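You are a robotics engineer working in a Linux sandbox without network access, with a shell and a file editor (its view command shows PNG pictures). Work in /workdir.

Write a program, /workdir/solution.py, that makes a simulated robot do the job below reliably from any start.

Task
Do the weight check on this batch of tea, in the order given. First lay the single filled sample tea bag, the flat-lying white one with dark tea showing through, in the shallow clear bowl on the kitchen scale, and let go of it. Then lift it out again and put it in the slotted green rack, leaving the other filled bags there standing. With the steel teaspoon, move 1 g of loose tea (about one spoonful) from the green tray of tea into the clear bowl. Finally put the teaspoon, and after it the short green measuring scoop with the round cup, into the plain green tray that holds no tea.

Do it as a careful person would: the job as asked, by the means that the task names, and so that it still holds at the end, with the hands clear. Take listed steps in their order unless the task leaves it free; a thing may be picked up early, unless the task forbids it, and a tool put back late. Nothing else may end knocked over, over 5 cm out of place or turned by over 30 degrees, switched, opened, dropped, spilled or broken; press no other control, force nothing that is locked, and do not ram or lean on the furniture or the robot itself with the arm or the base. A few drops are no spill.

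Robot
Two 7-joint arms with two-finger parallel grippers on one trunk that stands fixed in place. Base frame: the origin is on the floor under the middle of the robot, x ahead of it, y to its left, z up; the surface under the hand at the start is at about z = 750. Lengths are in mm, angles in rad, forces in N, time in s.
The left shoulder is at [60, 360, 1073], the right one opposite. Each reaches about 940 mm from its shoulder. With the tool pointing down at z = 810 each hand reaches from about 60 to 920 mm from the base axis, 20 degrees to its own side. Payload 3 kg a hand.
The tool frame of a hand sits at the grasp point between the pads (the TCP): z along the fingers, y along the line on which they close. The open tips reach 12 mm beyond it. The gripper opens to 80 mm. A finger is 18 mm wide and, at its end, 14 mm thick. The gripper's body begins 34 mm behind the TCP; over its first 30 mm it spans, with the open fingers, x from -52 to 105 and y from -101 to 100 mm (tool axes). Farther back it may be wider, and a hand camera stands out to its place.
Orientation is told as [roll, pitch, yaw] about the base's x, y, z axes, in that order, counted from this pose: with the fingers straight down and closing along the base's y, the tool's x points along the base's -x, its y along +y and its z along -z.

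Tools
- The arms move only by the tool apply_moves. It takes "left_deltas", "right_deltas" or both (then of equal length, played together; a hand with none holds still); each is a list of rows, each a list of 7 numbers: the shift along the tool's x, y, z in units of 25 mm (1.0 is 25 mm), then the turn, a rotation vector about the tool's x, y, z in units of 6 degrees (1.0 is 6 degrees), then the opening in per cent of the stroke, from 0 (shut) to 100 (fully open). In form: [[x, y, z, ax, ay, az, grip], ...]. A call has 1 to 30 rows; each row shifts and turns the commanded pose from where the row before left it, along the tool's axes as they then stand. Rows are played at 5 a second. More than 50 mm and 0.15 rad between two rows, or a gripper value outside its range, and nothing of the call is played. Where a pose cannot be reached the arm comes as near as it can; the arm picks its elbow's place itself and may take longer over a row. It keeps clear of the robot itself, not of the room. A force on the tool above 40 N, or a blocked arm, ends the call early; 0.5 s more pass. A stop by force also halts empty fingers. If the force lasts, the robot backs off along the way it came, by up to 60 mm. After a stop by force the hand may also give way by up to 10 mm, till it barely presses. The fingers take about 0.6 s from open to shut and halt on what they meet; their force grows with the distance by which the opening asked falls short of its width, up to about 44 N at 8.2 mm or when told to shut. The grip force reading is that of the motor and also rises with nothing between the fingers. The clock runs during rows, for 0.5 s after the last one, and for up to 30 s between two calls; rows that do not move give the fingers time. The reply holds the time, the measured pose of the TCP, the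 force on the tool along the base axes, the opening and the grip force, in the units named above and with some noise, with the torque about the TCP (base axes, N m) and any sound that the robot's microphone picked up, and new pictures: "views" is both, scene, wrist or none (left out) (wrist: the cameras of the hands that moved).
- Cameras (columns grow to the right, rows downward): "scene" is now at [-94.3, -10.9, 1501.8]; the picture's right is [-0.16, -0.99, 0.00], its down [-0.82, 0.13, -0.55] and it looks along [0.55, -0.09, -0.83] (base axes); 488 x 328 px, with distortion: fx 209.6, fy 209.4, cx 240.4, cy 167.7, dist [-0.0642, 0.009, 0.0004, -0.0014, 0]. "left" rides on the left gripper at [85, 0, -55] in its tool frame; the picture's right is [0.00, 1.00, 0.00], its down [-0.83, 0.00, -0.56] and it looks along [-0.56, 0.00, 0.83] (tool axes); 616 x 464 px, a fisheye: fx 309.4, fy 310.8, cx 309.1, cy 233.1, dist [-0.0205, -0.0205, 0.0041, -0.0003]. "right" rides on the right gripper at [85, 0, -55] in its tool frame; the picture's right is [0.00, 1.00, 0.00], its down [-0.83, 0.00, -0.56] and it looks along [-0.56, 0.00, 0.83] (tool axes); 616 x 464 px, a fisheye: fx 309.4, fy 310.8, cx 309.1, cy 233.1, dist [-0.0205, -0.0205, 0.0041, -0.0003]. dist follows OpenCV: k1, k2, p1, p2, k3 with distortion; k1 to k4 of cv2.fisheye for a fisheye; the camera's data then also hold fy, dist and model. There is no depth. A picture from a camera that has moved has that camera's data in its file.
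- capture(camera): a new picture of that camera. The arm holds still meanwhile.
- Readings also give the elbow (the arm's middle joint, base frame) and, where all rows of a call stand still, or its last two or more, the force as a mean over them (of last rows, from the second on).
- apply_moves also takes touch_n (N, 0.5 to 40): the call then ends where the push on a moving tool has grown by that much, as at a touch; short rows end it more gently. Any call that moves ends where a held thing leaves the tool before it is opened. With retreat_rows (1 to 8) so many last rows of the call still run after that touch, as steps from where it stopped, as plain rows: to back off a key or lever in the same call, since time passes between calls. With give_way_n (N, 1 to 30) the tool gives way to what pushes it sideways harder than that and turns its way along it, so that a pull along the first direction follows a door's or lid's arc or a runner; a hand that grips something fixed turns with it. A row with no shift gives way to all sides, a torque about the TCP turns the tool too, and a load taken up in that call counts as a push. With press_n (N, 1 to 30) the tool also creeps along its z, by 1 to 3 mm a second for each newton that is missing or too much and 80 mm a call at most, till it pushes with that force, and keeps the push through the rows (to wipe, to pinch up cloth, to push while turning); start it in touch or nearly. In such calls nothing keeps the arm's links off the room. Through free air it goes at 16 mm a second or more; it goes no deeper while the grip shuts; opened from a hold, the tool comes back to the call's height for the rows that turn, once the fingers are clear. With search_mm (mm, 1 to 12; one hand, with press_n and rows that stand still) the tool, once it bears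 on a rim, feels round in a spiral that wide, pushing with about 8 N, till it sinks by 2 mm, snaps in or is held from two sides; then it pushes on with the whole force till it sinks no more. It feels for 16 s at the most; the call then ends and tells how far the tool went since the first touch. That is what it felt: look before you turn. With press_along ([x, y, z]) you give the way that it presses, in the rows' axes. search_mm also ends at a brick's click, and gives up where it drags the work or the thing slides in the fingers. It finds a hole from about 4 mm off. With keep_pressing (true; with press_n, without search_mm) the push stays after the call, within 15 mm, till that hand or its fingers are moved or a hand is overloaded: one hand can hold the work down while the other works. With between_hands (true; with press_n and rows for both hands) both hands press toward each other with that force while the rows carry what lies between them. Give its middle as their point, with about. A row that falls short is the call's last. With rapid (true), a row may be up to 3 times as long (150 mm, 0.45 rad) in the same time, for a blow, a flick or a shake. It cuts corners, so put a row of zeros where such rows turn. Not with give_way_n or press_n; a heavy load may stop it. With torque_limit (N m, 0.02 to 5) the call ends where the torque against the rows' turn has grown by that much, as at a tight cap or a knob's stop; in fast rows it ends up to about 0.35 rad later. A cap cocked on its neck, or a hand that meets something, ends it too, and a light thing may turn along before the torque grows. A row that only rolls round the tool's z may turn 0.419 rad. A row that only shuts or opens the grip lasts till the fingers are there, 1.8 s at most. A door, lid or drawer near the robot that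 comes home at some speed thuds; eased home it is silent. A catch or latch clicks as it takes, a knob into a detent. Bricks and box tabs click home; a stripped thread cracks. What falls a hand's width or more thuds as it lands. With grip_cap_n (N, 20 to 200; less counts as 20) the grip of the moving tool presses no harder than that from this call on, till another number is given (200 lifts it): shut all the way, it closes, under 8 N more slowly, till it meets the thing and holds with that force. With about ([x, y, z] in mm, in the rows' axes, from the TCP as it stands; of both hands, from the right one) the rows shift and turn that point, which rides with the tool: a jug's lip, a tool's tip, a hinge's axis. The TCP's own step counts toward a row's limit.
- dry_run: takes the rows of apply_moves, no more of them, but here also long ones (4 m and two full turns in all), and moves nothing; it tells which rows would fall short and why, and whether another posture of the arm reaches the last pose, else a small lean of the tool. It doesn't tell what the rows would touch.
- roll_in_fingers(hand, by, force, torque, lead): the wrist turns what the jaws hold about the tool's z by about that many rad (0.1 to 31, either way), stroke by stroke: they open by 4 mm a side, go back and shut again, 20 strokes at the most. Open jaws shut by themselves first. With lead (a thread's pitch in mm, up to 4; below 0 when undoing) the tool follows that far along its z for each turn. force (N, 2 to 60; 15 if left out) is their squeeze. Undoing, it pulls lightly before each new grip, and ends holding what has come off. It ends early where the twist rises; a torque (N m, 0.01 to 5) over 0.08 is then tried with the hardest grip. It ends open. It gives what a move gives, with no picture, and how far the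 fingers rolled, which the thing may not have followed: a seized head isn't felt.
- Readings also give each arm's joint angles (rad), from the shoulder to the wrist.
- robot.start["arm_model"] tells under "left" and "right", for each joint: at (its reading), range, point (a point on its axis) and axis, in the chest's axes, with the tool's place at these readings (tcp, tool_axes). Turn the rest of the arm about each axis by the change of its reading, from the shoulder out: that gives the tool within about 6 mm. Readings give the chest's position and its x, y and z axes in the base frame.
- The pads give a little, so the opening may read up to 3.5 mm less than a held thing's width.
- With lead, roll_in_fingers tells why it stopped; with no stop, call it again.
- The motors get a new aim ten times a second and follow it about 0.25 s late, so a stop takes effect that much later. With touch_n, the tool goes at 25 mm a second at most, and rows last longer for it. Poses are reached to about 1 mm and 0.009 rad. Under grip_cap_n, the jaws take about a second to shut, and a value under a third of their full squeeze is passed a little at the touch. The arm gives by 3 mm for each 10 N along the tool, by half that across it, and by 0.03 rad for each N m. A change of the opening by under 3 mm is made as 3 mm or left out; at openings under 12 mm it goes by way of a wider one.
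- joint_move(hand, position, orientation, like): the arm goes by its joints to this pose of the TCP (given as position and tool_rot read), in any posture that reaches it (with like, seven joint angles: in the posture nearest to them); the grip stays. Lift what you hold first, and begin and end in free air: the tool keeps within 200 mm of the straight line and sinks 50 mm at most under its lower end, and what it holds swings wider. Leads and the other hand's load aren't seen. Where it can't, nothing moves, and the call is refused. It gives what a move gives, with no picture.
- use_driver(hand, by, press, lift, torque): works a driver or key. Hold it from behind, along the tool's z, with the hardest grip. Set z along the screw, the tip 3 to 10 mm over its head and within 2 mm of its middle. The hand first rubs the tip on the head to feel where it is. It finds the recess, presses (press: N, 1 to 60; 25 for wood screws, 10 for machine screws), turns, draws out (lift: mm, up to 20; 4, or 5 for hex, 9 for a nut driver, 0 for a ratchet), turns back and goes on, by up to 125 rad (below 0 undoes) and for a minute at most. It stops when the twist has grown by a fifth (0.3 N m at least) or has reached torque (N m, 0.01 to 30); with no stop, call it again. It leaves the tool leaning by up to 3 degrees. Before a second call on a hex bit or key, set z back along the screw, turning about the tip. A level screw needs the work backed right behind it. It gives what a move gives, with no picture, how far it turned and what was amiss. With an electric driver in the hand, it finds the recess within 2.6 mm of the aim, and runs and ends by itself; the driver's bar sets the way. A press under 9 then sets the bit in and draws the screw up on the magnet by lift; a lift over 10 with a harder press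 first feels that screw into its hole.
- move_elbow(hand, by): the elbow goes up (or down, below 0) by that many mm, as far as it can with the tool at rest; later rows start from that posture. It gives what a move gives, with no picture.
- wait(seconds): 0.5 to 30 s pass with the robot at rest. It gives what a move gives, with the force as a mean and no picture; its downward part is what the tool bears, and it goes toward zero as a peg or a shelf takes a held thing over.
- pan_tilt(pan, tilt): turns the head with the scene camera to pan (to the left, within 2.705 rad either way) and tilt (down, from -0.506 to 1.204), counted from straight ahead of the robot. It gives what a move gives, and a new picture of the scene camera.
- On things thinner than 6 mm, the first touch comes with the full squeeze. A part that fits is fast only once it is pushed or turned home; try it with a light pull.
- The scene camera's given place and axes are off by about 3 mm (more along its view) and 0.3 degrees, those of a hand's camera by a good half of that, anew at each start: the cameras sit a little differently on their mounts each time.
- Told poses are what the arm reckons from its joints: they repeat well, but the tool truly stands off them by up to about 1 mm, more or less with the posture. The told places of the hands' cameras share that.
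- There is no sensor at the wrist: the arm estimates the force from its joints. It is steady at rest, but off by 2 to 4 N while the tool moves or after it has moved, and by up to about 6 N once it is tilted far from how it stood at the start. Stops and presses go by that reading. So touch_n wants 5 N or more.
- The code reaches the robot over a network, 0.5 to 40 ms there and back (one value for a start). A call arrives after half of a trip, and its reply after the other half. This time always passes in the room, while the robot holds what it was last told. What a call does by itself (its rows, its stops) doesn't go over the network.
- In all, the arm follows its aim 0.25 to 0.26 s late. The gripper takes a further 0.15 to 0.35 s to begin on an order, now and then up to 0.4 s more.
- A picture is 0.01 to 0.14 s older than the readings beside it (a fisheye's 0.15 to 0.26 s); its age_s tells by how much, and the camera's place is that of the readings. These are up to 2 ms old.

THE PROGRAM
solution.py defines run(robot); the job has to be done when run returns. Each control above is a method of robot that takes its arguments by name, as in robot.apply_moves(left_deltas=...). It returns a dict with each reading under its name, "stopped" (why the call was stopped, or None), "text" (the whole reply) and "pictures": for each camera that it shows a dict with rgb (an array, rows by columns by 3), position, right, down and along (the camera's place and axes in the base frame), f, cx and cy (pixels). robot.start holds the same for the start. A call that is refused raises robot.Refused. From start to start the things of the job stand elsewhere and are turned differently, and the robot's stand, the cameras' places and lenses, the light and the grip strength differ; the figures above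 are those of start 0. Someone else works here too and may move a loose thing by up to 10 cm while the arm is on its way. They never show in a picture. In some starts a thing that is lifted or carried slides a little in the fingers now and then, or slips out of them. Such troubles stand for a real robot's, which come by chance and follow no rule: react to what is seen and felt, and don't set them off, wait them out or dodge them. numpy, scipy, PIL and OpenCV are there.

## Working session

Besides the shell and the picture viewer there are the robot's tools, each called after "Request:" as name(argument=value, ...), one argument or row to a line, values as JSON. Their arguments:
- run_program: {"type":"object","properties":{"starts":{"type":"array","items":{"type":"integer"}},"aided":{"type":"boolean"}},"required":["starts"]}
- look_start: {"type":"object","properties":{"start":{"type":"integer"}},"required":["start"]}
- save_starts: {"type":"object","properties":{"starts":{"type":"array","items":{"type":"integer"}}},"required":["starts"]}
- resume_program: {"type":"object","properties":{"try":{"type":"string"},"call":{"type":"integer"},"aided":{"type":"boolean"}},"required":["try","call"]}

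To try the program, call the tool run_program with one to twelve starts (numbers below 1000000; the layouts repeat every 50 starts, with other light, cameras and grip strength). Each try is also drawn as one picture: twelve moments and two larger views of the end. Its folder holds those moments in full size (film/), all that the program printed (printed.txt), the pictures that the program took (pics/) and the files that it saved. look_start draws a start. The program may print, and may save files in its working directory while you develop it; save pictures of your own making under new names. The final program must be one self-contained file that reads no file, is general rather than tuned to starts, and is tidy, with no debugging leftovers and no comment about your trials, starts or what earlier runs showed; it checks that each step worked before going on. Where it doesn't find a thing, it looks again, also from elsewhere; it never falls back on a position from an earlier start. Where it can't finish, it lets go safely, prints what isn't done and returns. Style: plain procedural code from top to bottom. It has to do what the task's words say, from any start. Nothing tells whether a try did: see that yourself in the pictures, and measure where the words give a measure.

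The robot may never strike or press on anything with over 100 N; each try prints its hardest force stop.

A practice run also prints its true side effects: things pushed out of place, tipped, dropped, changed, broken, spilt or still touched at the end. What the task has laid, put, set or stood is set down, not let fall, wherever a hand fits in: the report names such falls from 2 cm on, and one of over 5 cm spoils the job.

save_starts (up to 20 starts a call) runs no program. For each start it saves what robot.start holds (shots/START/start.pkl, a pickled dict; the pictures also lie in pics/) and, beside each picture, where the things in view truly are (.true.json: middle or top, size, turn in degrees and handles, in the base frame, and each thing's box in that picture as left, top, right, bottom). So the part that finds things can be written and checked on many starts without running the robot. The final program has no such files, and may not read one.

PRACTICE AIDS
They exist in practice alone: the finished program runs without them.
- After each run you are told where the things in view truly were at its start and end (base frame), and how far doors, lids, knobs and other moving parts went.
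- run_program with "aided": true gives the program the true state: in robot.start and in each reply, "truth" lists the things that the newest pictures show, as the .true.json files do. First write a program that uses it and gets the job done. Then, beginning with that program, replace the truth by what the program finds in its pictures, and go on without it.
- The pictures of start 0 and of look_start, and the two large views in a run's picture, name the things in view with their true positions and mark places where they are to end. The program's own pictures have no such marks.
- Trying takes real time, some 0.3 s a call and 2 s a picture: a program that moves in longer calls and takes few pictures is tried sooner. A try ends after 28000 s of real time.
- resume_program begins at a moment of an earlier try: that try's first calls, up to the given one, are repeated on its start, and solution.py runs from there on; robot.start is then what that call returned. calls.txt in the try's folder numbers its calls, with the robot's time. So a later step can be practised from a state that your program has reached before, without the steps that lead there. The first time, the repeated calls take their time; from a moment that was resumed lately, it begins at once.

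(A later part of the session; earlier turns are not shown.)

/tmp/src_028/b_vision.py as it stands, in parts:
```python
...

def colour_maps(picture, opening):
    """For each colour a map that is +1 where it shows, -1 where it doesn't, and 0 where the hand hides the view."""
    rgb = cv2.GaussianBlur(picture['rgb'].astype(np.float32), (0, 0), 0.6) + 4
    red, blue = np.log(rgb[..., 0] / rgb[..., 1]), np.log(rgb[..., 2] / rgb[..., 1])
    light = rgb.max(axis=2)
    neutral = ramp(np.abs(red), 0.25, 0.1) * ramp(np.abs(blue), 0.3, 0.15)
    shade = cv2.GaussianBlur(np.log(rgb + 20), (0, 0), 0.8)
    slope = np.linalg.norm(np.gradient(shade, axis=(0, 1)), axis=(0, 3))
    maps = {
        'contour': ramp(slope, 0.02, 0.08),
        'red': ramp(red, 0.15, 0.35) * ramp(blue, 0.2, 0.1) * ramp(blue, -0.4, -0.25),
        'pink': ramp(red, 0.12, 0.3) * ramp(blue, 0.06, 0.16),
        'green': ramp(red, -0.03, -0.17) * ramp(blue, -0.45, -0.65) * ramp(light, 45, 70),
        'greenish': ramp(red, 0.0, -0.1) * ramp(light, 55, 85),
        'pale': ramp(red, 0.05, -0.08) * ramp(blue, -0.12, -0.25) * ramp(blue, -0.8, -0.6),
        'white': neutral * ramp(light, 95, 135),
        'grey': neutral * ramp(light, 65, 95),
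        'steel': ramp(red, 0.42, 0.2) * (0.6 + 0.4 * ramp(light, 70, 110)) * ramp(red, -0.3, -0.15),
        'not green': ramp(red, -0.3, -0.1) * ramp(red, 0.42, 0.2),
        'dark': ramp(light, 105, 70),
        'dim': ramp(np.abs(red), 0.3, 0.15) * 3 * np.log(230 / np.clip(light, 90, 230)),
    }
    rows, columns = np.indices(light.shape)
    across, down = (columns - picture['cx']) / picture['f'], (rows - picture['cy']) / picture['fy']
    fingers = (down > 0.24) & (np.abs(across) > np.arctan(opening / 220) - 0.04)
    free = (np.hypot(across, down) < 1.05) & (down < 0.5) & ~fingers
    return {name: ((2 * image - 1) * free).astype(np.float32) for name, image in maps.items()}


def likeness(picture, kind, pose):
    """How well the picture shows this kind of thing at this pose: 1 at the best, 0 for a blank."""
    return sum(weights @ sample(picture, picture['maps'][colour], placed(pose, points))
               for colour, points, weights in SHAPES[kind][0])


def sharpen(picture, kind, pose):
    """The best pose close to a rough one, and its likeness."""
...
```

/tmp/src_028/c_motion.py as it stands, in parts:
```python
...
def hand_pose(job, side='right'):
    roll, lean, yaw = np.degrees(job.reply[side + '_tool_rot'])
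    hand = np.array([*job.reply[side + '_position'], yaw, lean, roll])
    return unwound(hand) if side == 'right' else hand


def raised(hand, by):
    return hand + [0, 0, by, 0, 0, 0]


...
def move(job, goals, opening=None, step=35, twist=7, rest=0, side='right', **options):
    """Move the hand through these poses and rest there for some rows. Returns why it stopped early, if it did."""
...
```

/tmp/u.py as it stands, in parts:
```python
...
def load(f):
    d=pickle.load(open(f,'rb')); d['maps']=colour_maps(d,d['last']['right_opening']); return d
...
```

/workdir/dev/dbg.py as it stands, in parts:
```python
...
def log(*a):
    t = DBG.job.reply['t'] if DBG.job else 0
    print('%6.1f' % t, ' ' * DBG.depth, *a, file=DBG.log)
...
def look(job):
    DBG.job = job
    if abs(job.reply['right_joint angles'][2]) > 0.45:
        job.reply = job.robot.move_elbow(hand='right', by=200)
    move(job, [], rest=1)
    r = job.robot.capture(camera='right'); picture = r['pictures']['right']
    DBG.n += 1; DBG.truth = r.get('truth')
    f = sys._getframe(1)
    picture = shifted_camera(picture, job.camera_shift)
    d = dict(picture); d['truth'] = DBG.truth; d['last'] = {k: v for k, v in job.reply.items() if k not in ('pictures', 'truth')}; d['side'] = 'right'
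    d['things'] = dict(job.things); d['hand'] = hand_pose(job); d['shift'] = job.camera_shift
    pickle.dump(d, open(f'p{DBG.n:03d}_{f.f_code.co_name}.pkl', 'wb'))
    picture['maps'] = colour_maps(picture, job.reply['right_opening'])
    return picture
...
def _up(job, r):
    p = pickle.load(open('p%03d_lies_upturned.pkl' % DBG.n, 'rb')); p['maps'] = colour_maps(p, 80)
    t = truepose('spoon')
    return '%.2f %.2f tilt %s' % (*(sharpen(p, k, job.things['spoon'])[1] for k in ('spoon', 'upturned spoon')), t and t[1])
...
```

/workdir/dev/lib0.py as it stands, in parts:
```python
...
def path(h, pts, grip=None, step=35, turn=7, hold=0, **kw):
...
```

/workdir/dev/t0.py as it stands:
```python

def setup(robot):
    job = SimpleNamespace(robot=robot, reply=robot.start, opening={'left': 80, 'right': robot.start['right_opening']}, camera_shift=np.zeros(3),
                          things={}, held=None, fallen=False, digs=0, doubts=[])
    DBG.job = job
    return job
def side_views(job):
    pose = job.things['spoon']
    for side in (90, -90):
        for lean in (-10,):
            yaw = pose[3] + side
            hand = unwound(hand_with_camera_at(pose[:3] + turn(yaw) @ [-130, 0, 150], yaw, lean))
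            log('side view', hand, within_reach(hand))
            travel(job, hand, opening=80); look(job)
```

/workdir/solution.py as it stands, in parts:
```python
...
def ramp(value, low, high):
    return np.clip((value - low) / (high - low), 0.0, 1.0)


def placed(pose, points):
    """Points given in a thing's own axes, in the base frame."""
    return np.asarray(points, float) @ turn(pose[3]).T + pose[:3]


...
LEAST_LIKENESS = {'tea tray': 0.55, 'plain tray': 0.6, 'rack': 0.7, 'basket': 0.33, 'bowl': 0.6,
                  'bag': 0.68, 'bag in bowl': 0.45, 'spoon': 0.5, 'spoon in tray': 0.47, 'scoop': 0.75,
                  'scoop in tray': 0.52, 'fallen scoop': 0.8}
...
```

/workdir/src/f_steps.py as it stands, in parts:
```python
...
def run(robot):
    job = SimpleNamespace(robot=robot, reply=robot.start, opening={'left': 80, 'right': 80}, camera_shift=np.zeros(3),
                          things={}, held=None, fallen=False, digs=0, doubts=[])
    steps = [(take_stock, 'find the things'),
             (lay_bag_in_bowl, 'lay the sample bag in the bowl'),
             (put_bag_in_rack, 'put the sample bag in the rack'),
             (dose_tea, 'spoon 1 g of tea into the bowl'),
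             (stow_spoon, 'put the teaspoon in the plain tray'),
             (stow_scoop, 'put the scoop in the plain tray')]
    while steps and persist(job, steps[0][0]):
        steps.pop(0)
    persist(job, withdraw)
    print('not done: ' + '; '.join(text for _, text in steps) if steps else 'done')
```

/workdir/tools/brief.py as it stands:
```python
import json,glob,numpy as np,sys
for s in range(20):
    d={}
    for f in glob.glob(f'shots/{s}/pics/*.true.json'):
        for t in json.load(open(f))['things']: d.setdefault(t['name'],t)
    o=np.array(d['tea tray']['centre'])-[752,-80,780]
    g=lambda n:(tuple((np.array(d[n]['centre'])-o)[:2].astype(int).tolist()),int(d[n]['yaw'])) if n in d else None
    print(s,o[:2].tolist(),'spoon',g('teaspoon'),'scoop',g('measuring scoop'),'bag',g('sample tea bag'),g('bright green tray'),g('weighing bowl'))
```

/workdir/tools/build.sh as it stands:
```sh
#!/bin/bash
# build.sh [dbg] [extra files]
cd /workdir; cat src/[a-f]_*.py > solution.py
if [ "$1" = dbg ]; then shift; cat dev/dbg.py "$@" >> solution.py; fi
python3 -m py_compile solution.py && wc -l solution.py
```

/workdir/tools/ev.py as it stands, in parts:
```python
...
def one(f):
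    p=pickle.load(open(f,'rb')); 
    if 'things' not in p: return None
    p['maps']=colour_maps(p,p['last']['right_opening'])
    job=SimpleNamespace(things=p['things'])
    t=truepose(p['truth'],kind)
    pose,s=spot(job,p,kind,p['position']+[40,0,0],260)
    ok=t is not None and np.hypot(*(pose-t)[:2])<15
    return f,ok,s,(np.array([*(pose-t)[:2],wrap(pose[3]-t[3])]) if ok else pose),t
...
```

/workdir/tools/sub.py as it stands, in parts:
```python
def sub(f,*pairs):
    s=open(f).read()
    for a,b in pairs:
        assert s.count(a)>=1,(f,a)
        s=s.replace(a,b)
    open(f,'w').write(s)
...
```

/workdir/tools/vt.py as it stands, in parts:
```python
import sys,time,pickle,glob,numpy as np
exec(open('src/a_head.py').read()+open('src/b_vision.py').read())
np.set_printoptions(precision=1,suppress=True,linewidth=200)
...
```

```bash
cd /workdir && python3 - <<'EOF'
import sys; sys.path.insert(0,'tools')
from sub import *
sub('src/b_vision.py',
('''def colour_maps(picture, opening):
    """For each colour a map that is +1 where it shows, -1 where it doesn't, and 0 where the hand hides the view."""
    rgb = cv2.GaussianBlur(picture['rgb'].astype(np.float32), (0, 0), 0.6) + 4
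    red, blue = np.log(rgb[..., 0] / rgb[..., 1]), np.log(rgb[..., 2] / rgb[..., 1])
''','''def white_balance(picture):
    """Gains for red, green and blue that take the tint out of the bright, nearly colourless parts of a picture."""
    rgb = picture['rgb'].reshape(-1, 3) + 4.0
    gains = rgb[:, 1:2] / rgb
    pale = (np.abs(np.log(gains)).max(axis=1) < 0.25) & (rgb[:, 1] > 110) & (rgb.max(axis=1) < 250)
    return np.median(gains[pale], axis=0) if pale.sum() > 5000 else np.ones(3)


def colour_maps(picture, gains, opening):
    """For each colour a map that is +1 where it shows, -1 where it doesn't, and 0 where the hand hides the view."""
    rgb = (cv2.GaussianBlur(picture['rgb'].astype(np.float32), (0, 0), 0.6) + 4) * gains
    red, blue = np.log(rgb[..., 0] / rgb[..., 1]), np.log(rgb[..., 2] / rgb[..., 1])
'''),
("ramp(blue, 0.06, 0.16)","ramp(blue, 0.04, 0.13)"))
sub('src/c_motion.py',("colour_maps(picture, job.reply['right_opening'])","colour_maps(picture, job.gains, job.reply['right_opening'])"))
sub('dev/dbg.py',("colour_maps(picture, job.reply['right_opening'])","colour_maps(picture, job.gains, job.reply['right_opening'])"),("colour_maps(p, 80)","colour_maps(p, job.gains, 80)"),
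("d['shift'] = job.camera_shift","d['shift'] = job.camera_shift; d['gains'] = job.gains"))
sub('src/f_steps.py',("camera_shift=np.zeros(3),\n                          things={}","camera_shift=np.zeros(3),\n                          gains=white_balance(robot.start['pictures']['right']), things={}"))
sub('dev/t0.py',("things={}","gains=np.ones(3), things={}"))
sub('tools/ev.py',("colour_maps(p,p['last']","colour_maps(p,p.get('gains',np.ones(3)),p['last']"))
EOF
cp solution.py /tmp/old_solution.py
cat > /tmp/wb3.py <<'EOF'
import sys,pickle,glob,numpy as np
from multiprocessing import Pool
from PIL import Image
sys.path.insert(0,'/tmp'); import old_solution as O
exec(''.join(open(f).read() for f in sorted(glob.glob('/workdir/src/[a-f]_*.py'))))
NAME={'tea tray':'tea tray','plain tray':'bright green tray','rack':'slotted rack','basket':'pink basket','bowl':'weighing bowl','bag':'sample tea bag','spoon':'teaspoon','scoop':'measuring scoop'}
def truepose(T,k):
    t=T.get(NAME[k])
    if t is None: return None
    c=np.array([*t['centre'],t.get('yaw',0)],float)
    if k in('tea tray','plain tray','rack','basket','bowl'): c[3]+=90
    if k=='bag': c[3]-=90
    if k=='rack': c[0]-=163
    if k=='scoop': c[:3]=placed(c,[-11.7,0,0])
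    c[2]=750
    return c
seen={}
for d in sorted(glob.glob('/workdir/runs/0[123]*')):
    if glob.glob(d+'/p005_survey.pkl') and glob.glob(d+'/p001_survey.pkl') and glob.glob(d+'/pics/000_right.png'): seen[int(d.split('start')[1])]=d
def one(nd):
    n,d=nd
    ps=[pickle.load(open(f,'rb')) for f in sorted(glob.glob(d+'/p00[1-5]_survey.pkl'))]
    T={t['name']:t for p in ps for t in (p['truth'] or [])}
    if len(T)<5: return None
    g=white_balance({'rgb':np.array(Image.open(d+'/pics/000_right.png'))[...,:3]})
    res=[]
    for new in (0,1):
        for p in ps: p['maps']=colour_maps(p,g,80) if new else O.colour_maps(p,80)
        row=[]
        for k in NAME:
            t=truepose(T,k)
            if t is None: row.append(np.nan); continue
            c=[t,t+[0,0,0,180]] if k in('rack','bag') else [t]
            best=sorted([(likeness(p,k,q),i,j) for i,p in enumerate(ps) for j,q in enumerate(c)])[::-1][:2]
            row.append(max(sharpen(ps[i],k,c[j])[1] for _,i,j in best)-LEAST_LIKENESS[k])
        res.append(row)
    return n,g,res
if __name__=='__main__':
    R=[r for r in Pool(2).map(one,sorted(seen.items())) if r]
    A=np.array([r[2] for r in R]); N=[r[0] for r in R]
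    for i,k in enumerate(NAME):
        print('%-10s'%k,*['%s: med %.2f low %s |'%(('old','new')[j],np.nanmedian(A[:,j,i]),' '.join('%d:%.2f'%(N[m],A[m,j,i]) for m in np.argsort(A[:,j,i])[:4])) for j in (0,1)])
EOF
time python3 /tmp/wb3.py
```

```text
tea tray   old: med 0.23 low 5:0.09 13:0.09 55:0.12 69:0.13 | new: med 0.23 low 5:0.10 13:0.10 55:0.12 19:0.15 |
plain tray old: med 0.18 low 51:0.11 1:0.11 13:0.13 6:0.14 | new: med 0.18 low 51:0.11 1:0.12 13:0.13 17:0.14 |
rack       old: med 0.21 low 1:0.15 17:0.15 51:0.16 52:0.17 | new: med 0.22 low 1:0.15 51:0.16 52:0.17 63:0.17 |
basket     old: med 0.16 low 101:-0.03 17:0.04 53:0.06 105:0.07 | new: med 0.22 low 19:0.12 104:0.13 105:0.13 69:0.14 |
bowl       old: med 0.25 low 105:0.08 10:0.15 60:0.18 9:0.19 | new: med 0.26 low 10:0.15 60:0.19 67:0.21 69:0.23 |
bag        old: med 0.33 low 9:0.29 17:0.29 65:0.31 50:0.31 | new: med 0.33 low 1:0.31 9:0.31 17:0.31 6:0.31 |
spoon      old: med 0.32 low 64:0.13 66:0.13 14:0.23 11:0.25 | new: med 0.32 low 66:0.13 64:0.14 14:0.19 60:0.22 |
scoop      old: med 0.24 low 0:0.18 59:0.20 64:0.21 18:0.21 | new: med 0.24 low 0:0.19 59:0.19 18:0.20 104:0.21 |
real	0m19.366s
user	0m35.950s
sys	0m1.424s
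```

```bash
cd /workdir; sed -n 30,60p runs/035_start12/calls.txt | cut -c1-220; grep -v "spot pic.* 260" runs/035_start12/log.txt | sed -n 1,32p | cut -c1-220; ls runs/035_start12/*.pkl | sed -n 8,22p
```

```text
30 72.5 s apply_moves
31 73.8 s move_elbow
32 74.5 s apply_moves
33 74.6 s capture
34 75.8 s apply_moves
35 77.8 s apply_moves
36 79.3 s apply_moves
37 84.8 s apply_moves
38 86.0 s apply_moves
39 87.7 s apply_moves
40 87.9 s dry_run
41 88.8 s apply_moves
42 95.0 s apply_moves
43 97.1 s apply_moves
44 98.2 s move_elbow
45 98.9 s apply_moves
46 98.9 s capture
47 100.4 s apply_moves
48 102.1 s apply_moves
49 103.7 s apply_moves
50 105.0 s apply_moves
51 107.0 s apply_moves
52 107.8 s apply_moves
53 107.8 s capture
54 110.6 s apply_moves
55 111.4 s apply_moves
56 111.4 s capture
57 112.9 s apply_moves
58 113.7 s apply_moves
59 113.7 s capture
60 116.5 s apply_moves
  15.9   survey (tea tray plain tray rack basket bowl bag spoon scoop) -> None {'tea tray': [802.0, -129.0, 750.0, 2.0], 'plain tray': [791.0, 37.0, 750.0, 3.0], 'rack': [634.0, 266.0, 750.0, -0.0], 'basket': [748.0, -45
  57.4   calibrate_camera -> None shift [-1.4 -1.2 -0.4] bowl err [-0.7 -0.2]
  57.4  persist take_stock -> True 
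  61.5   spot pic bowl [ 728.3 -314.2  750.     0. ] 130 -> ([ 727.4 -314.2  750.     0. ] 0.32) p8 err [-1.6 -0.2  0. ] tilt 0
  65.3   spot pic bag [ 590.9   68.6  750.  -180.8] 130 -> ([588.6  67.  750.  179.2] 0.35) p9 err [-1.4 -0.  -0.8] tilt 93
  65.3     choose_grip bag .. -> grip([10.  0. 17.] spin 330 lean 0 roll 0) 
  74.5     spot pic bag [588.6  67.  750.  179.2] 120 -> ([ 588.4   67.2  750.  -181.7] 0.29) p10 err [-1.6  0.2 -1.7] tilt 93
  74.5    approach bag .. -> grip([10.  0. 17.] spin 330 lean 0 roll 0) hand [578.7  66.5 821.4 149.3   0.1  -0.3] open 42.1 f 0 elbow [ 288. -217. 1259.]
  87.7   pick_up bag .. -> None hand [578.8  66.9 826.8 148.9   0.3   0.2] open 3.6 f 3 elbow [ 285. -216. 1261.]
  87.7   choose_drop bowl [(0, 0)] .. (0) (0) -> [ 737.1 -316.8  806.   -45.     0.     0. ] 
 105.0   set_down [ 737.1 -316.8  806.   -45.     0.     0. ] -> None hand [ 737.  -317.2  850.4  -45.    -0.1   -0.2] open 31.0 f 0 elbow [ 317. -299. 1266.]
 107.8   spot pic bag [ 727.6 -314.8  785.   -15. ] 130 -> ([ 713.7 -353.2  785.   -90.5] -0.10) p12 err [-49.3 -32.2  -0.5] tilt None
 122.0   survey ['bag'] -> None {'tea tray': [802.0, -129.0, 750.0, 2.0], 'plain tray': [791.0, 37.0, 750.0, 3.0], 'rack': [634.0, 266.0, 750.0, -0.0], 'basket': [748.0, -459.0, 750.0, -1.0], 'bowl': [727.0, -314.0, 750.
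 137.2   move [array([ 627.3, -657.6,  874.9,   -0. ,   15. ,    0. ])] -> stopped in row 24 (right hand): the force on the tool passed its limit hand [ 626.9 -636.5  877.8   -1.4   14.7   -1.9] F [-2.7, 5.6, 3.2] open 7
 138.2   recover -> None hand [ 626.6 -635.4  877.8   -0.9   14.8   -1.1] open 79.6 f 0 elbow [ 304. -418. 1282.]
 141.7   spot pic bowl [ 727.4 -314.2  750.     0. ] 130 -> ([ 727.6 -314.3  750.     0. ] 0.32) p18 err [-1.4 -0.3  0. ] tilt 0
 145.1   move [array([ 627.3, -657.6,  874.9,   -0. ,   15. ,    0. ])] -> stopped in row 11 (right hand): the force on the tool passed its limit hand [ 632.8 -637.3  875.4    0.8   14.6   -2.3] F [-1.7, 4.7, 3.4] open 7
 146.0   recover -> None hand [ 632.  -636.7  875.7    0.9   14.7   -1.6] open 79.6 f 0 elbow [ 306. -420. 1279.]
 149.5   spot pic bowl [ 727.6 -314.3  750.     0. ] 130 -> ([ 727.8 -314.5  750.     0. ] 0.32) p19 err [-1.2 -0.5  0. ] tilt 0
 152.7   move [array([ 627.3, -657.6,  874.9,   -0. ,   15. ,    0. ])] -> stopped in row 11 (right hand): the force on the tool passed its limit hand [ 633.5 -637.8  875.3    1.4   14.9   -2.9] F [-0.6, 4.7, 2.9] open 7
 153.7   recover -> None hand [ 634.3 -637.5  876.     1.2   14.8   -2.4] open 79.6 f 0 elbow [ 307. -420. 1278.]
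 157.2   spot pic bowl [ 727.8 -314.5  750.     0. ] 130 -> ([ 727.5 -314.5  750.     0. ] 0.32) p20 err [-1.5 -0.5  0. ] tilt 0
 160.1   move [array([ 627.3, -657.6,  874.9,   -0. ,   15. ,    0. ])] -> stopped in row 11 (right hand): the force on the tool passed its limit hand [ 636.1 -635.5  878.7   -0.3   15.    -0.4] F [-1.3, 2.3, 1.5] open 7
 161.1   recover -> None hand [ 636.3 -635.4  878.4   -0.2   15.1   -0.2] open 79.6 f 0 elbow [ 307. -426. 1276.]
 164.4   spot pic bowl [ 727.5 -314.5  750.     0. ] 130 -> ([ 727.6 -314.6  750.     0. ] 0.32) p21 err [-1.4 -0.6  0. ] tilt 0
 167.3   move [array([ 627.3, -657.6,  874.9,   -0. ,   15. ,    0. ])] -> stopped in row 11 (right hand): the force on the tool passed its limit hand [ 635.9 -635.5  878.9   -0.3   15.    -0.3] F [-0.4, 5.2, 3.0] open 7
 168.3   recover -> None hand [ 636.  -635.3  879.2   -0.2   15.    -0.1] open 79.6 f 0 elbow [ 307. -426. 1276.]
 171.6   spot pic bowl [ 727.6 -314.6  750.     0. ] 130 -> ([ 727.7 -314.5  750.     0. ] 0.32) p22 err [-1.3 -0.5  0. ] tilt 0
 174.5   move [array([ 627.3, -657.6,  874.9,   -0. ,   15. ,    0. ])] -> stopped in row 11 (right hand): the force on the tool passed its limit hand [ 637.5 -635.2  878.3    0.2   15.     0.2] F [-0.6, 3.0, 1.4] open 7
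 175.5   recover -> None hand [ 637.6 -635.2  878.3    0.1   15.     0.3] open 79.6 f 0 elbow [ 308. -428. 1275.]
 178.8   spot pic bowl [ 727.7 -314.5  750.     0. ] 130 -> ([ 727.6 -314.3  750.     0. ] 0.32) p23 err [-1.4 -0.3  0. ] tilt 0
 182.2   move [array([ 627.3, -657.6,  874.9,   -0. ,   15. ,    0. ])] -> stopped in row 11 (right hand): the force on the tool passed its limit hand [ 633.6 -637.2  876.1    1.1   14.9   -2. ] F [-1.5, 5.4, 1.9] open 7
runs/035_start12/p008_locate.pkl
runs/035_start12/p009_locate.pkl
runs/035_start12/p010_approach.pkl
runs/035_start12/p011_put_in.pkl
runs/035_start12/p012_locate.pkl
runs/035_start12/p013_survey.pkl
runs/035_start12/p014_survey.pkl
runs/035_start12/p015_survey.pkl
runs/035_start12/p016_survey.pkl
runs/035_start12/p017_survey.pkl
runs/035_start12/p018_locate.pkl
runs/035_start12/p019_locate.pkl
runs/035_start12/p020_locate.pkl
runs/035_start12/p021_locate.pkl
runs/035_start12/p022_locate.pkl
```

```bash
cd /workdir && grep -h "pick_up bag" runs/0[123]*/log.txt | sed -E 's/.*open ([0-9.]+) f ([0-9]+).*/\1 \2/' | sort | uniq -c | sort -k2,2n | tr '\n' ';'; cat tools/pk.py
```

```text
      1 1.7 22;      1 1.8 15;      1 1.8 19;      2 1.8 18;      2 1.8 23;      6 1.8 20;      7 1.8 24;      9 1.8 21;     12 1.8 22;      1 1.9 16;      1 1.9 17;      1 1.9 25;      2 1.9 18;      3 1.9 22;      4 1.9 19;      9 1.9 23;     10 1.9 20;     12 1.9 21;      1 2.0 12;      1 2.0 15;      1 2.0 18;      2 2.0 17;      2 2.0 23;      4 2.0 16;      5 2.0 19;      6 2.0 21;     11 2.0 20;     14 2.0 22;      2 2.1 20;      2 2.1 21;      2 2.1 23;      1 2.2 18;      1 2.2 22;      1 2.2 23;      1 2.5 17;      1 3.6 3;      1 4.0 4;      3 4.0 3;      1 4.2 3;      1 4.3 2;      1 4.5 4;      1   94.1   pick_up bag .. !!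 Mishap('there is no room to take the bag');      1  105.9   pick_up bag .. !! Mishap('there is no room to take the bag');      1  117.8   pick_up bag .. !! Mishap('there is no room to take the bag');      1  129.6   pick_up bag .. !! Mishap('there is no room to take the bag');      1  130.4   pick_up bag .. !! Mishap('the bag does not stay in place');      1  131.9   pick_up bag .. !! Mishap('the bag is not in the fingers');      1  132.3   pick_up bag .. !! Mishap('the bag is not in the fingers');      1  142.8   pick_up bag .. !! Mishap('there is no room to take the bag');      1  156.1   pick_up bag .. !! Mishap('there is no room to take the bag');      1  158.1   pick_up bag .. !! Mishap('stopped in row 5 (right hand): the held thing left the tool; the commanded pose is now the measured one');      1  166.0   pick_up bag .. !! Mishap('the bag is not in the fingers');      1  168.8   pick_up bag .. !! Mishap('the bag is not in the fingers');      1  200.3   pick_up bag .. !! Mishap('the bag is not in the fingers');      1  204.6   pick_up bag .. !! Mishap('the bag is not in the fingers');      1  237.2   pick_up bag .. !! Mishap('the bag is not in the fingers');      1  240.2   pick_up bag .. !! Mishap('the bag is not in the fingers');      1  272.0   pick_up bag .. !! Mishap('the bag is not in the fingers');      1  275.9   pick_up bag .. !! Mishap('the bag is not in the fingers');      1  306.5   pick_up bag .. !! Mishap('the bag is not in the fingers');      1  312.1   pick_up bag .. !! Mishap('the bag is not in the fingers');      1  341.3   pick_up bag .. !! Mishap('the bag is not in the fingers');      1  348.1   pick_up bag .. !! Mishap('the bag is not in the fingers');      1  375.6   pick_up bag .. !! Mishap('the bag is not in the fingers');      1  383.6   pick_up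 bag .. !! Mishap('the bag is not in the fingers');      1  411.5   pick_up bag .. !! Mishap('the bag is not in the fingers');      1  419.1   pick_up bag .. !! Mishap('the bag is not in the fingers');      1  445.9   pick_up bag .. !! Mishap('the bag is not in the fingers');      1  455.9   pick_up bag .. !! Mishap('the bag is not in the fingers');      1  480.5   pick_up bag .. !! Mishap('the bag is not in the fingers');      1  491.7   pick_up bag .. !! Mishap('the bag is not in the fingers');      1  516.4   pick_up bag .. !! Mishap('the bag is not in the fingers');      1  527.9   pick_up bag .. !! Mishap('the bag is not in the fingers');import sys,pickle,cv2,numpy as np
# pk.py out cols scale pkl...
out,cols,scale=sys.argv[1],int(sys.argv[2]),float(sys.argv[3]); fs=sys.argv[4:]
ims=[pickle.load(open(f,'rb'))['rgb'][:,:,::-1].copy() for f in fs]
h=max(i.shape[0] for i in ims);w=max(i.shape[1] for i in ims)
rows=(len(ims)+cols-1)//cols
M=np.zeros((rows*h,cols*w,3),np.uint8)
for k,i in enumerate(ims):
    cv2.putText(i,fs[k][-30:],(4,16),0,0.55,(0,255,255),1)
    M[k//cols*h:k//cols*h+i.shape[0],k%cols*w:k%cols*w+i.shape[1]]=i
if scale!=1: M=cv2.resize(M,None,fx=scale,fy=scale,interpolation=cv2.INTER_AREA if scale<1 else cv2.INTER_CUBIC)
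cv2.imwrite(out,M)
```

```bash
cd /workdir && grep -A4 -E "pick_up bag.*open [34]\.[0-9] f [0-9] " runs/0[123]*/log.txt | sed -E 's/ elbow.*//; s/ +/ /g; s/runs\///; s/log.txt//' | cut -c1-170
```

```text
015_start12/: 73.3 pick_up bag .. -> None hand [557.7 60.5 796.5 28.2 -10. 0.2] open 4.0 f 3
015_start12/- 73.3 choose_drop bowl [(0, 0)] .. (-10) (0) -> [ 701.5 -298.5 806. -15. -10. 0. ] 
015_start12/- 84.4 set_down [ 701.5 -298.5 806. -15. -10. 0. ] -> None hand [ 701.2 -299.1 850.8 -15.3 -10. -0.1] open 32.0 f 0
015_start12/- 86.7 spot pic bag [ 728.2 -314.7 785. 134.7] 130 -> ([ 728.6 -316.4 785. 135.2] 0.73) p11 err [ -3.4 -0.4 -134.8] tilt None
015_start12/- 86.7 persist lay_bag_in_bowl -> True 
--
019_start12/: 76.1 pick_up bag .. -> None hand [558. 60.3 826.9 28.3 -10. 0.2] open 4.0 f 3
019_start12/- 76.1 choose_drop bowl [(0, 0)] .. (-10) (0) -> [ 701.5 -298.6 806. -15. -10. 0. ] 
019_start12/- 86.8 set_down [ 701.5 -298.6 806. -15. -10. 0. ] -> None hand [ 701.4 -299. 849.9 -14.9 -10.1 -0.3] open 32.0 f 0
019_start12/- 89.3 spot pic bag [ 728.5 -314.3 785. 135. ] 130 -> ([ 732.4 -310. 785. 142.4] 0.53) p11 err [ -5.6 -3. -127.6] tilt None
019_start12/- 89.3 persist lay_bag_in_bowl -> True 
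--
019_start12/: 116.8 pick_up bag .. -> None hand [ 723.5 -305. 862.3 53.6 -0.1 0.1] open 4.3 f 2
019_start12/- 116.8 choose_drop rack [(0, -45), (0, -57), (0, -20)] (0) (-10 -14 -18) (0 5 10) -> [629.8 214.9 799.3 0.1 -10. 5. ] 
019_start12/- 128.3 set_down [629.8 214.9 799.3 0.1 -10. 5. ] -> None hand [629.3 215.5 844. 0.2 -10.1 5. ] open 32.4 f 0
019_start12/- 130.7 spot pic bag [633.1 206.6 776. 90.2] 130 -> ([638.4 203.2 776. 95.3] 0.18) p16 err [ -1.6 -0.8 -174.7] tilt None
019_start12/- 130.7 persist put_bag_in_rack -> True 
--
023_start12/: 79.1 pick_up bag .. -> None hand [558. 59.4 827.2 28.8 -10.1 -0.3] open 4.0 f 3
023_start12/- 79.1 choose_drop bowl [(0, 0)] .. (-10) (0) -> [ 701.5 -298.6 806. -15. -10. 0. ] 
023_start12/- 91.5 set_down [ 701.5 -298.6 806. -15. -10. 0. ] -> None hand [ 701. -298.7 850.3 -14.9 -10.4 -0.2] open 32.0 f 0
023_start12/- 94.0 spot pic bag [ 728.2 -314.4 785. 135.1] 130 -> ([ 724.6 -318.1 785. 129. ] 0.55) p11 err [ -6.4 -1.1 -141. ] tilt None
023_start12/- 94.0 persist lay_bag_in_bowl -> True 
--
023_start12/: 128.1 pick_up bag .. -> None hand [ 720.1 -308.2 862.1 218. -9.9 0. ] open 4.0 f 4
023_start12/- 128.1 choose_drop rack [(0, -45), (0, -57), (0, -20)] (0) (-10 -14 -18) (0 5 10) -> [632. 209.1 797.5 0.2 -14. 0. ] 
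023_start12/- 146.8 set_down [632. 209.1 797.5 0.2 -14. 0. ] -> None hand [631.4 209.8 843. 0.3 -14.1 -0.2] open 32.0 f 0
023_start12/- 148.7 spot pic bag [633.7 219.6 776. -89.8] 130 -> ([632.4 224.9 776. -81.6] 0.26) p16 err [-0.6 -1.1 8.4] tilt None
023_start12/- 148.7 persist put_bag_in_rack -> True 
--
023_start16/: 77.7 pick_up bag .. -> None hand [458.7 69.3 826.5 28.8 -10.2 0. ] open 4.5 f 4
023_start16/- 77.7 choose_drop bowl [(0, 0)] .. (-10) (0) -> [ 606.8 -292.1 806. -15. -10. 0. ] 
023_start16/- 90.2 set_down [ 606.8 -292.1 806. -15. -10. 0. ] -> None hand [ 606.1 -292.5 851.2 -14.6 -9.9 0. ] open 32.5 f 0
023_start16/- 92.8 spot pic bag [ 628.1 -313.8 785. 134.9] 130 -> ([ 626.8 -311.1 785. 136.3] 0.33) p11 err [ -5.2 -0.1 -133.7] tilt None
023_start16/- 92.8 persist lay_bag_in_bowl -> True 
--
024_start62/: 81.7 pick_up bag .. -> None hand [560.2 69.2 827.5 133.5 0.2 -0.3] open 4.2 f 3
024_start62/- 81.7 choose_drop bowl [(0, 0)] .. (0) (0) -> [ 721.9 -285.8 815. 60. 0. 0. ] 
024_start62/- 95.4 set_down [ 721.9 -285.8 815. 60. 0. 0. ] -> None hand [ 721.6 -285.5 860. 60.3 0.2 -0.2] open 32.0 f 0
024_start62/- 98.4 spot pic bag [ 729.7 -314.8 785. 105.3] 130 -> ([ 720.7 -315.8 785. 107.6] 0.52) p11 err [ -2.3 0.2 -162.4] tilt None
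024_start62/- 98.4 persist lay_bag_in_bowl -> True 
--
035_start12/: 87.7 pick_up bag .. -> None hand [578.8 66.9 826.8 148.9 0.3 0.2] open 3.6 f 3
035_start12/- 87.7 choose_drop bowl [(0, 0)] .. (0) (0) -> [ 737.1 -316.8 806. -45. 0. 0. ] 
035_start12/- 105.0 set_down [ 737.1 -316.8 806. -45. 0. 0. ] -> None hand [ 737. -317.2 850.4 -45. -0.1 -0.2] open 31.0 f 0
035_start12/- 107.8 spot pic bag [ 727.6 -314.8 785. -15. ] 130 -> ([ 713.7 -353.2 785. -90.5] -0.10) p12 err [-49.3 -32.2 -0.5] tilt None
035_start12/- 122.0 survey ['bag'] -> None {'tea tray': [802.0, -129.0, 750.0, 2.0], 'plain tray': [791.0, 37.0, 750.0, 3.0], 'rack': [634.0, 266.0, 750.0, -0.0], 'basket
```

```bash
cd /workdir && python3 tools/pk.py view/a.png 2 0.8 runs/035_start12/p01[0-3]*.pkl
```

```text
(no output)
```

View /workdir/view/a.png

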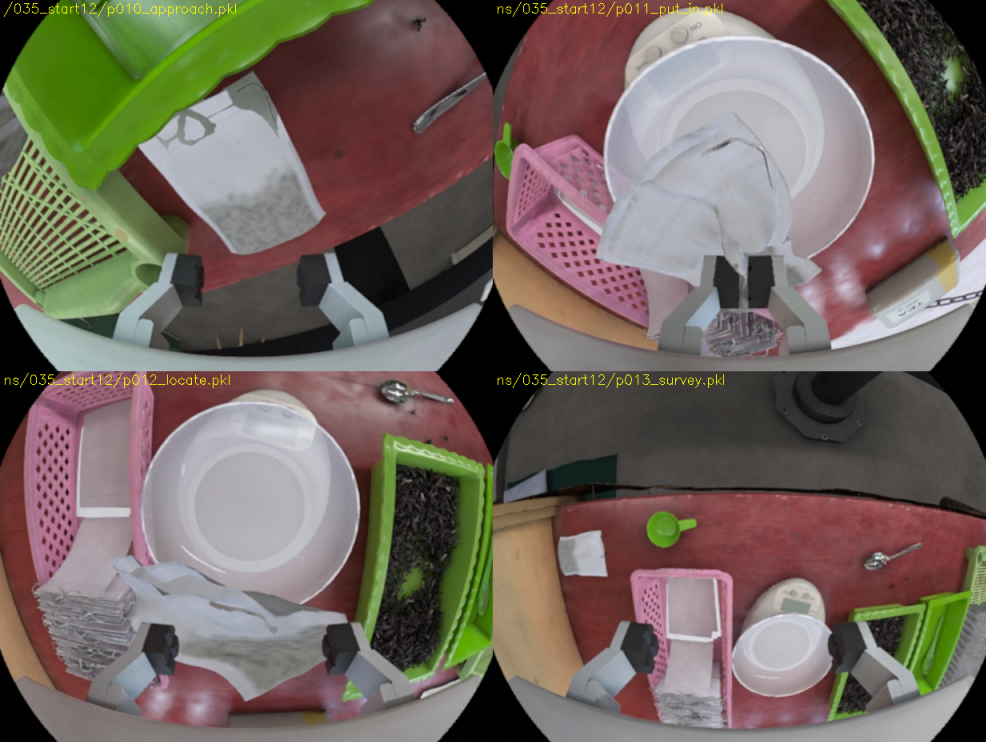

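```bash
cd /workdir && cat > dev/t6.py <<'EOF'

def run(robot):
    job = setup(robot)
    log('start', hand_pose(job), job.reply['right_opening'])
    h = hand_pose(job)
    look(job)
    move(job, [], opening=80, rest=5); log(job.reply['right_opening'], job.reply['right_finger_force']); look(job)
    move(job, [], opening=80, rest=10); look(job)
    for k in range(2):
        move(job, [], opening=15, rest=3); look(job)
        move(job, [], opening=80, rest=3); look(job)
    move(job, [raised(h, 30), h, raised(h, 30), h, raised(h, 30), h]); look(job)
    move(job, [raised(h, 100)]); look(job)
EOF
tools/build.sh dbg dev/t0.py dev/t6.py; for d in 035_start9 035_start100 035_start102 023_start12 024_start62; do sed -n 35,40p runs/$d/calls.txt | tr '\n' ';'; echo; done
```

```text
1207 solution.py
35 72.8 s apply_moves;36 75.8 s apply_moves;37 77.0 s apply_moves;38 78.7 s apply_moves;39 78.8 s dry_run;40 79.6 s apply_moves;
35 75.9 s apply_moves;36 77.2 s apply_moves;37 80.6 s apply_moves;38 81.7 s apply_moves;39 83.4 s apply_moves;40 83.6 s dry_run;
35 74.3 s apply_moves;36 77.7 s apply_moves;37 78.9 s apply_moves;38 80.6 s apply_moves;39 80.8 s dry_run;40 81.6 s apply_moves;
35 79.1 s apply_moves;36 79.3 s dry_run;37 80.0 s apply_moves;38 82.8 s apply_moves;39 84.8 s apply_moves;40 85.5 s apply_moves;
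35 80.0 s apply_moves;36 81.7 s apply_moves;37 81.8 s dry_run;38 82.6 s apply_moves;39 86.1 s apply_moves;40 88.7 s apply_moves;
```

Request:
resume_program(
  try="035_start12",
  call=50,
  aided=true,
)

```text
start 12: the program ran to its end; ended at 130 s after 26 calls; force stops 0; side effects: none; picture: runs/036_start12/film.png
truly, at the start (base frame, mm): sample tea bag middle [590.0, 67.0, 757.0], turned -90.0 degrees; weighing bowl middle [729.0, -314.0, 801.0], turned -90.0 degrees; slotted rack middle [801.0, 265.0, 781.0], turned -90.0 degrees; teaspoon middle [582.0, -112.0, 757.0], turned -76.0 degrees; tea tray middle [802.0, -130.0, 780.0], turned -88.0 degrees; bright green tray middle [791.0, 36.0, 780.0], turned -87.0 degrees; measuring scoop middle [541.0, -479.0, 763.0], turned 101.0 degrees; tare button middle [639.0, -301.0, 772.0], slid to -0.0 (shut 0.0, open 2.0); power button middle [645.0, -281.0, 772.0], slid to -0.0 (shut 0.0, open 2.0); filled tea bag middle [703.0, 173.0, 825.0], turned -89.0 degrees; filled tea bag middle [723.0, 174.0, 825.0], turned -90.0 degrees; filled tea bag middle [710.0, 250.0, 825.0], turned -89.0 degrees; filled tea bag middle [740.0, 173.0, 824.0], turned -89.0 degrees; filled tea bag middle [727.0, 249.0, 826.0], turned -91.0 degrees; filled tea bag middle [757.0, 172.0, 826.0], turned -90.0 degrees; empty tea bag middle [676.0, -452.0, 756.0]
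truly, at the end (base frame, mm): sample tea bag middle [661.0, -360.0, 835.0]; weighing bowl middle [729.0, -315.0, 801.0], turned -90.0 degrees; slotted rack middle [801.0, 265.0, 781.0], turned -90.0 degrees; teaspoon middle [582.0, -112.0, 757.0], turned -76.0 degrees; tea tray middle [802.0, -130.0, 780.0], turned -88.0 degrees; bright green tray middle [791.0, 36.0, 780.0], turned -87.0 degrees; measuring scoop middle [541.0, -479.0, 763.0], turned 101.0 degrees; kitchen scale middle [706.0, -308.0, 766.0], turned -105.0 degrees; tare button middle [639.0, -301.0, 772.0], slid to -0.0 (shut 0.0, open 2.0); power button middle [645.0, -281.0, 772.0], slid to -0.0 (shut 0.0, open 2.0); empty tea bag middle [766.0, -465.0, 797.0]; bag bundle middle [795.0, -464.0, 798.0], turned -91.0 degrees; pink basket middle [747.0, -463.0, 786.0], turned -91.0 degrees; bag bundle middle [820.0, -465.0, 798.0], turned -92.0 degrees; bag bundle middle [846.0, -465.0, 798.0], turned -91.0 degrees; empty tea bag middle [676.0, -452.0, 756.0]
truly, parts that move: tare button slides from 0 (shut) to 2 (open) mm: -0 at the start, -0 to -0 on the way, -0 at the end; power button slides from 0 (shut) to 2 (open) mm: -0 at the start, -0 to -0 on the way, -0 at the end
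```

```bash
cd /workdir && cat runs/036_start12/log.txt; python3 tools/pk.py view/a.png 3 0.55 runs/036_start12/p0*.pkl
```

```text
 105.0  start [ 736.8 -317.1  850.4  -45.    -0.1   -0.2] 31.0
 109.8  79.6 0.1
```

View /workdir/view/a.png

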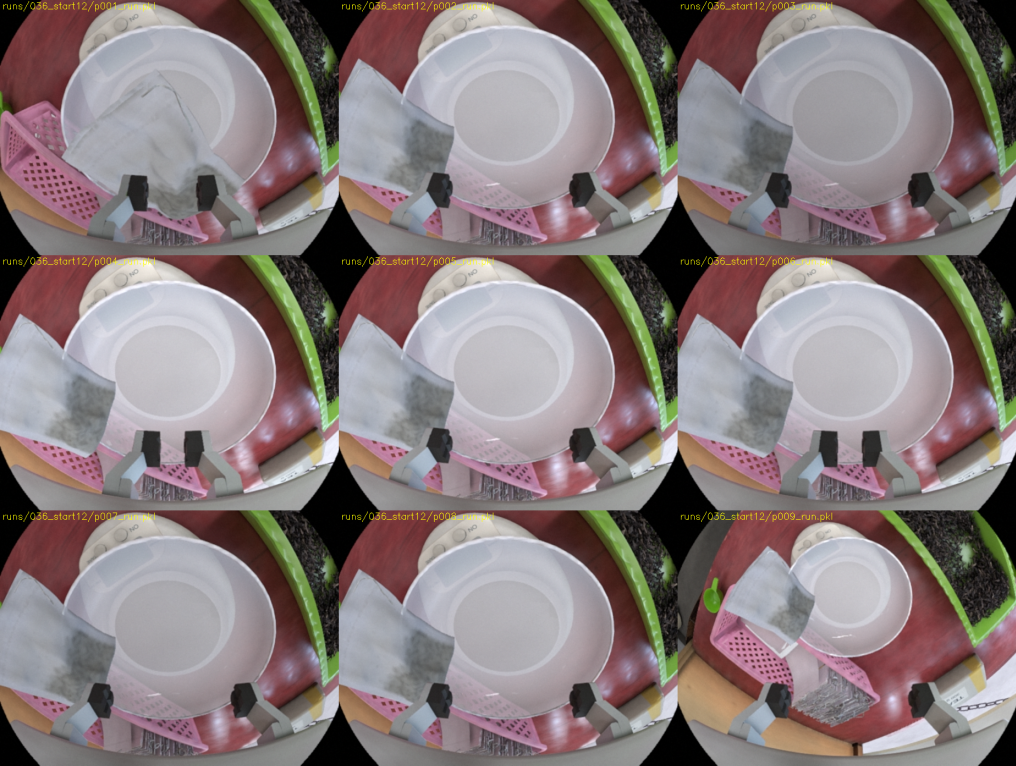

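```bash
cd /workdir && grep -v "spot pic.* 260" runs/035_start106/log.txt | sed -E 's/ elbow.*//; s/ +/ /g' | awk '$1>165' | head -24 | cut -c1-230; grep -h "held thing left" runs/0[12345]*/log.txt | grep "move \[" | wc -l; python3 tools/brief.py | cut -c1-150
```

```text
 168.6 pick_up spoon .. -> None hand [481.7 -86.1 825.6 -81.6 20.1 0. ] open 5.7 f 41
 170.4 move [array([ 483. , -136.7, 830.5, 181.6, 20. , 0. ])] -> stopped in row 8 (right hand): the held thing left the tool; the comma hand [482.2 -96.1 826.4 -32.5 20. 0.1] F [0.4, 0.1, -0.1] open 0.0
 170.4 measure_spoon !! Mishap('stopped in row 8 (right hand): the held thing left the tool; the commanded pose is now the measured one')
 173.9 recover -> None hand [481.8 -96.2 866.1 -32.5 20. 0.1] open 26.0 f 0
 177.0 spot pic plain tray [741. 37.3 750. 3.5] 130 -> ([741.1 37.3 750. 3.4] 0.18) p25 err [0.1 1.3 0.4] tilt 0
 182.5 spot pic bowl [ 678.7 -313.8 750. 0. ] 130 -> ([ 678.7 -314.8 750. 0. ] 0.29) p26 err [-0.3 -0.8 0. ] tilt 0
 185.0 spot pic tea tray [ 752.9 -129.2 750. 1.6] 130 -> ([ 749. -129.7 750. 1.6] 0.29) p27 err [-3. 0.3 -0.4] tilt 0
 188.5 spot pic spoon [469.6 -88. 750. 147.5] 130 -> ([432. 0.1 750. -92. ] -0.27) p28 err [ 9. 222.1 129. ] tilt 176
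 222.2 survey ['spoon'] !! Mishap('the spoon cannot be found')
 227.2 recover -> None hand [ 479.7 -449.9 959.5 -0.2 14.8 -0.2] open 80.1 f 0
 231.6 spot pic plain tray [741.1 37.3 750. 3.4] 130 -> ([741.2 37.7 750. 3.6] 0.18) p40 err [0.2 1.7 0.6] tilt 0
 235.6 spot pic bowl [ 678.7 -314.8 750. 0. ] 130 -> ([ 679.1 -313.8 750. 0. ] 0.28) p41 err [0.1 0.2 0. ] tilt 0
 238.1 spot pic tea tray [ 749. -129.7 750. 1.6] 130 -> ([ 753.1 -129.7 750. 1.4] 0.29) p42 err [ 1.1 0.3 -0.6] tilt 0
 241.7 spot pic spoon [469.6 -88. 750. 147.5] 130 -> ([431.6 2.9 750. -91.8] -0.23) p43 err [ 8.6 224.9 129.2] tilt 176
 274.1 survey ['spoon'] !! Mishap('the spoon cannot be found')
 279.3 recover -> None hand [ 479.6 -449.8 959.4 0. 15.1 -0.2] open 80.1 f 0
 285.2 spot pic plain tray [741.2 37.7 750. 3.6] 130 -> ([741.1 37.3 750. 3.4] 0.18) p55 err [0.1 1.3 0.4] tilt 0
 289.2 spot pic bowl [ 679.1 -313.8 750. 0. ] 130 -> ([ 678.8 -313.8 750. 0. ] 0.28) p56 err [-0.2 0.2 0. ] tilt 0
 291.7 spot pic tea tray [ 753.1 -129.7 750. 1.4] 130 -> ([ 753.2 -129.7 750. 1.5] 0.30) p57 err [ 1.2 0.3 -0.5] tilt 0
 295.3 spot pic spoon [469.6 -88. 750. 147.5] 130 -> ([431.6 2.9 750. -91.7] -0.27) p58 err [ 8.6 224.9 129.3] tilt 176
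 329.2 survey ['spoon'] !! Mishap('the spoon cannot be found')
 334.1 recover -> None hand [ 480. -450.3 959.3 0.1 15.1 -0.2] open 80.1 f 0
 338.6 spot pic plain tray [741.1 37.3 750. 3.4] 130 -> ([741.2 37.5 750. 3.3] 0.18) p70 err [0.2 1.5 0.3] tilt 0
 342.6 spot pic bowl [ 678.8 -313.8 750. 0. ] 130 -> ([ 679. -313.8 750. 0. ] 0.28) p71 err [0. 0.2 0. ] tilt 0
29
0 [0.0, 0.0] spoon ((469, -115), -93) scoop ((485, -246), 167) bag ((540, 117), -90) ((741, 86), -87) ((679, -264), -90)
1 [50.0, 0.0] spoon ((502, -93), -29) scoop ((492, -210), -22) bag ((540, 117), -90) ((741, 86), -87) ((679, -264), -90)
2 [50.0, -50.0] spoon ((501, -45), 163) scoop ((476, -287), 128) bag ((540, 117), -90) ((741, 86), -87) ((679, -264), -90)
3 [-50.0, -50.0] spoon ((482, -19), 101) scoop ((511, -270), 92) bag ((540, 117), -90) ((741, 86), -87) ((679, -264), -90)
4 [0.0, -100.0] spoon ((505, -15), 3) scoop ((479, -260), 37) bag ((540, 117), -90) ((741, 86), -87) ((679, -264), -90)
5 [50.0, -100.0] spoon ((502, -53), 122) scoop ((474, -346), -120) bag ((540, 117), -90) ((741, 86), -87) ((679, -264), -90)
6 [0.0, -50.0] spoon ((469, -22), 98) scoop ((476, -225), -108) bag ((540, 117), -90) ((741, 86), -87) ((679, -264), -90)
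7 [-50.0, -50.0] spoon ((554, -3), 88) scoop ((501, -285), 69) bag ((540, 117), -90) ((741, 86), -87) ((679, -264), -90)
8 [0.0, -50.0] spoon ((510, -193), 92) scoop ((485, -337), -99) bag ((540, 117), -90) ((741, 86), -87) ((679, -264), -90)
9 [0.0, -50.0] spoon ((465, -5), -98) scoop ((482, -193), -68) bag ((540, 117), -90) ((741, 86), -87) ((679, -264), -90)
10 [-50.0, 0.0] spoon ((472, -78), -85) scoop ((481, -358), -152) bag ((540, 117), -90) ((741, 86), -87) ((679, -264), -90)
11 [-50.0, -50.0] spoon ((504, -8), -48) scoop ((497, -252), -103) bag ((540, 117), -90) ((741, 86), -87) ((679, -264), -90)
12 [50.0, -50.0] spoon ((532, -62), -76) scoop ((491, -429), 101) bag ((540, 117), -90) ((741, 86), -87) ((679, -264), -90)
13 [50.0, -50.0] spoon ((472, -107), -83) scoop ((487, -337), 89) bag ((540, 117), -90) ((741, 86), -87) ((679, -264), -90)
14 [-50.0, 0.0] spoon ((500, -13), 143) scoop ((496, -210), 175) bag ((540, 117), -90) ((741, 86), -87) ((679, -264), -90)
15 [0.0, -100.0] spoon ((486, -120), 58) scoop ((478, -310), -48) bag ((540, 117), -90) ((741, 86), -87) ((679, -264), -90)
16 [-50.0, -50.0] spoon ((494, -83), -173) scoop ((500, -282), -90) bag ((540, 117), -90) ((741, 86), -87) ((679, -264), -90)
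17 [0.0, 0.0] spoon ((505, -158), 86) scoop ((478, -450), -51) bag ((540, 117), -90) ((741, 86), -87) ((679, -264), -90)
18 [-50.0, -100.0] spoon ((493, -177), -104) scoop ((489, -422), -66) bag ((540, 117), -90) ((741, 86), -87) ((679, -264), -90)
19 [50.0, -100.0] spoon ((493, -62), 4) scoop ((474, -223), 109) bag ((540, 117), -90) ((741, 86), -87) ((679, -264), -90)
```

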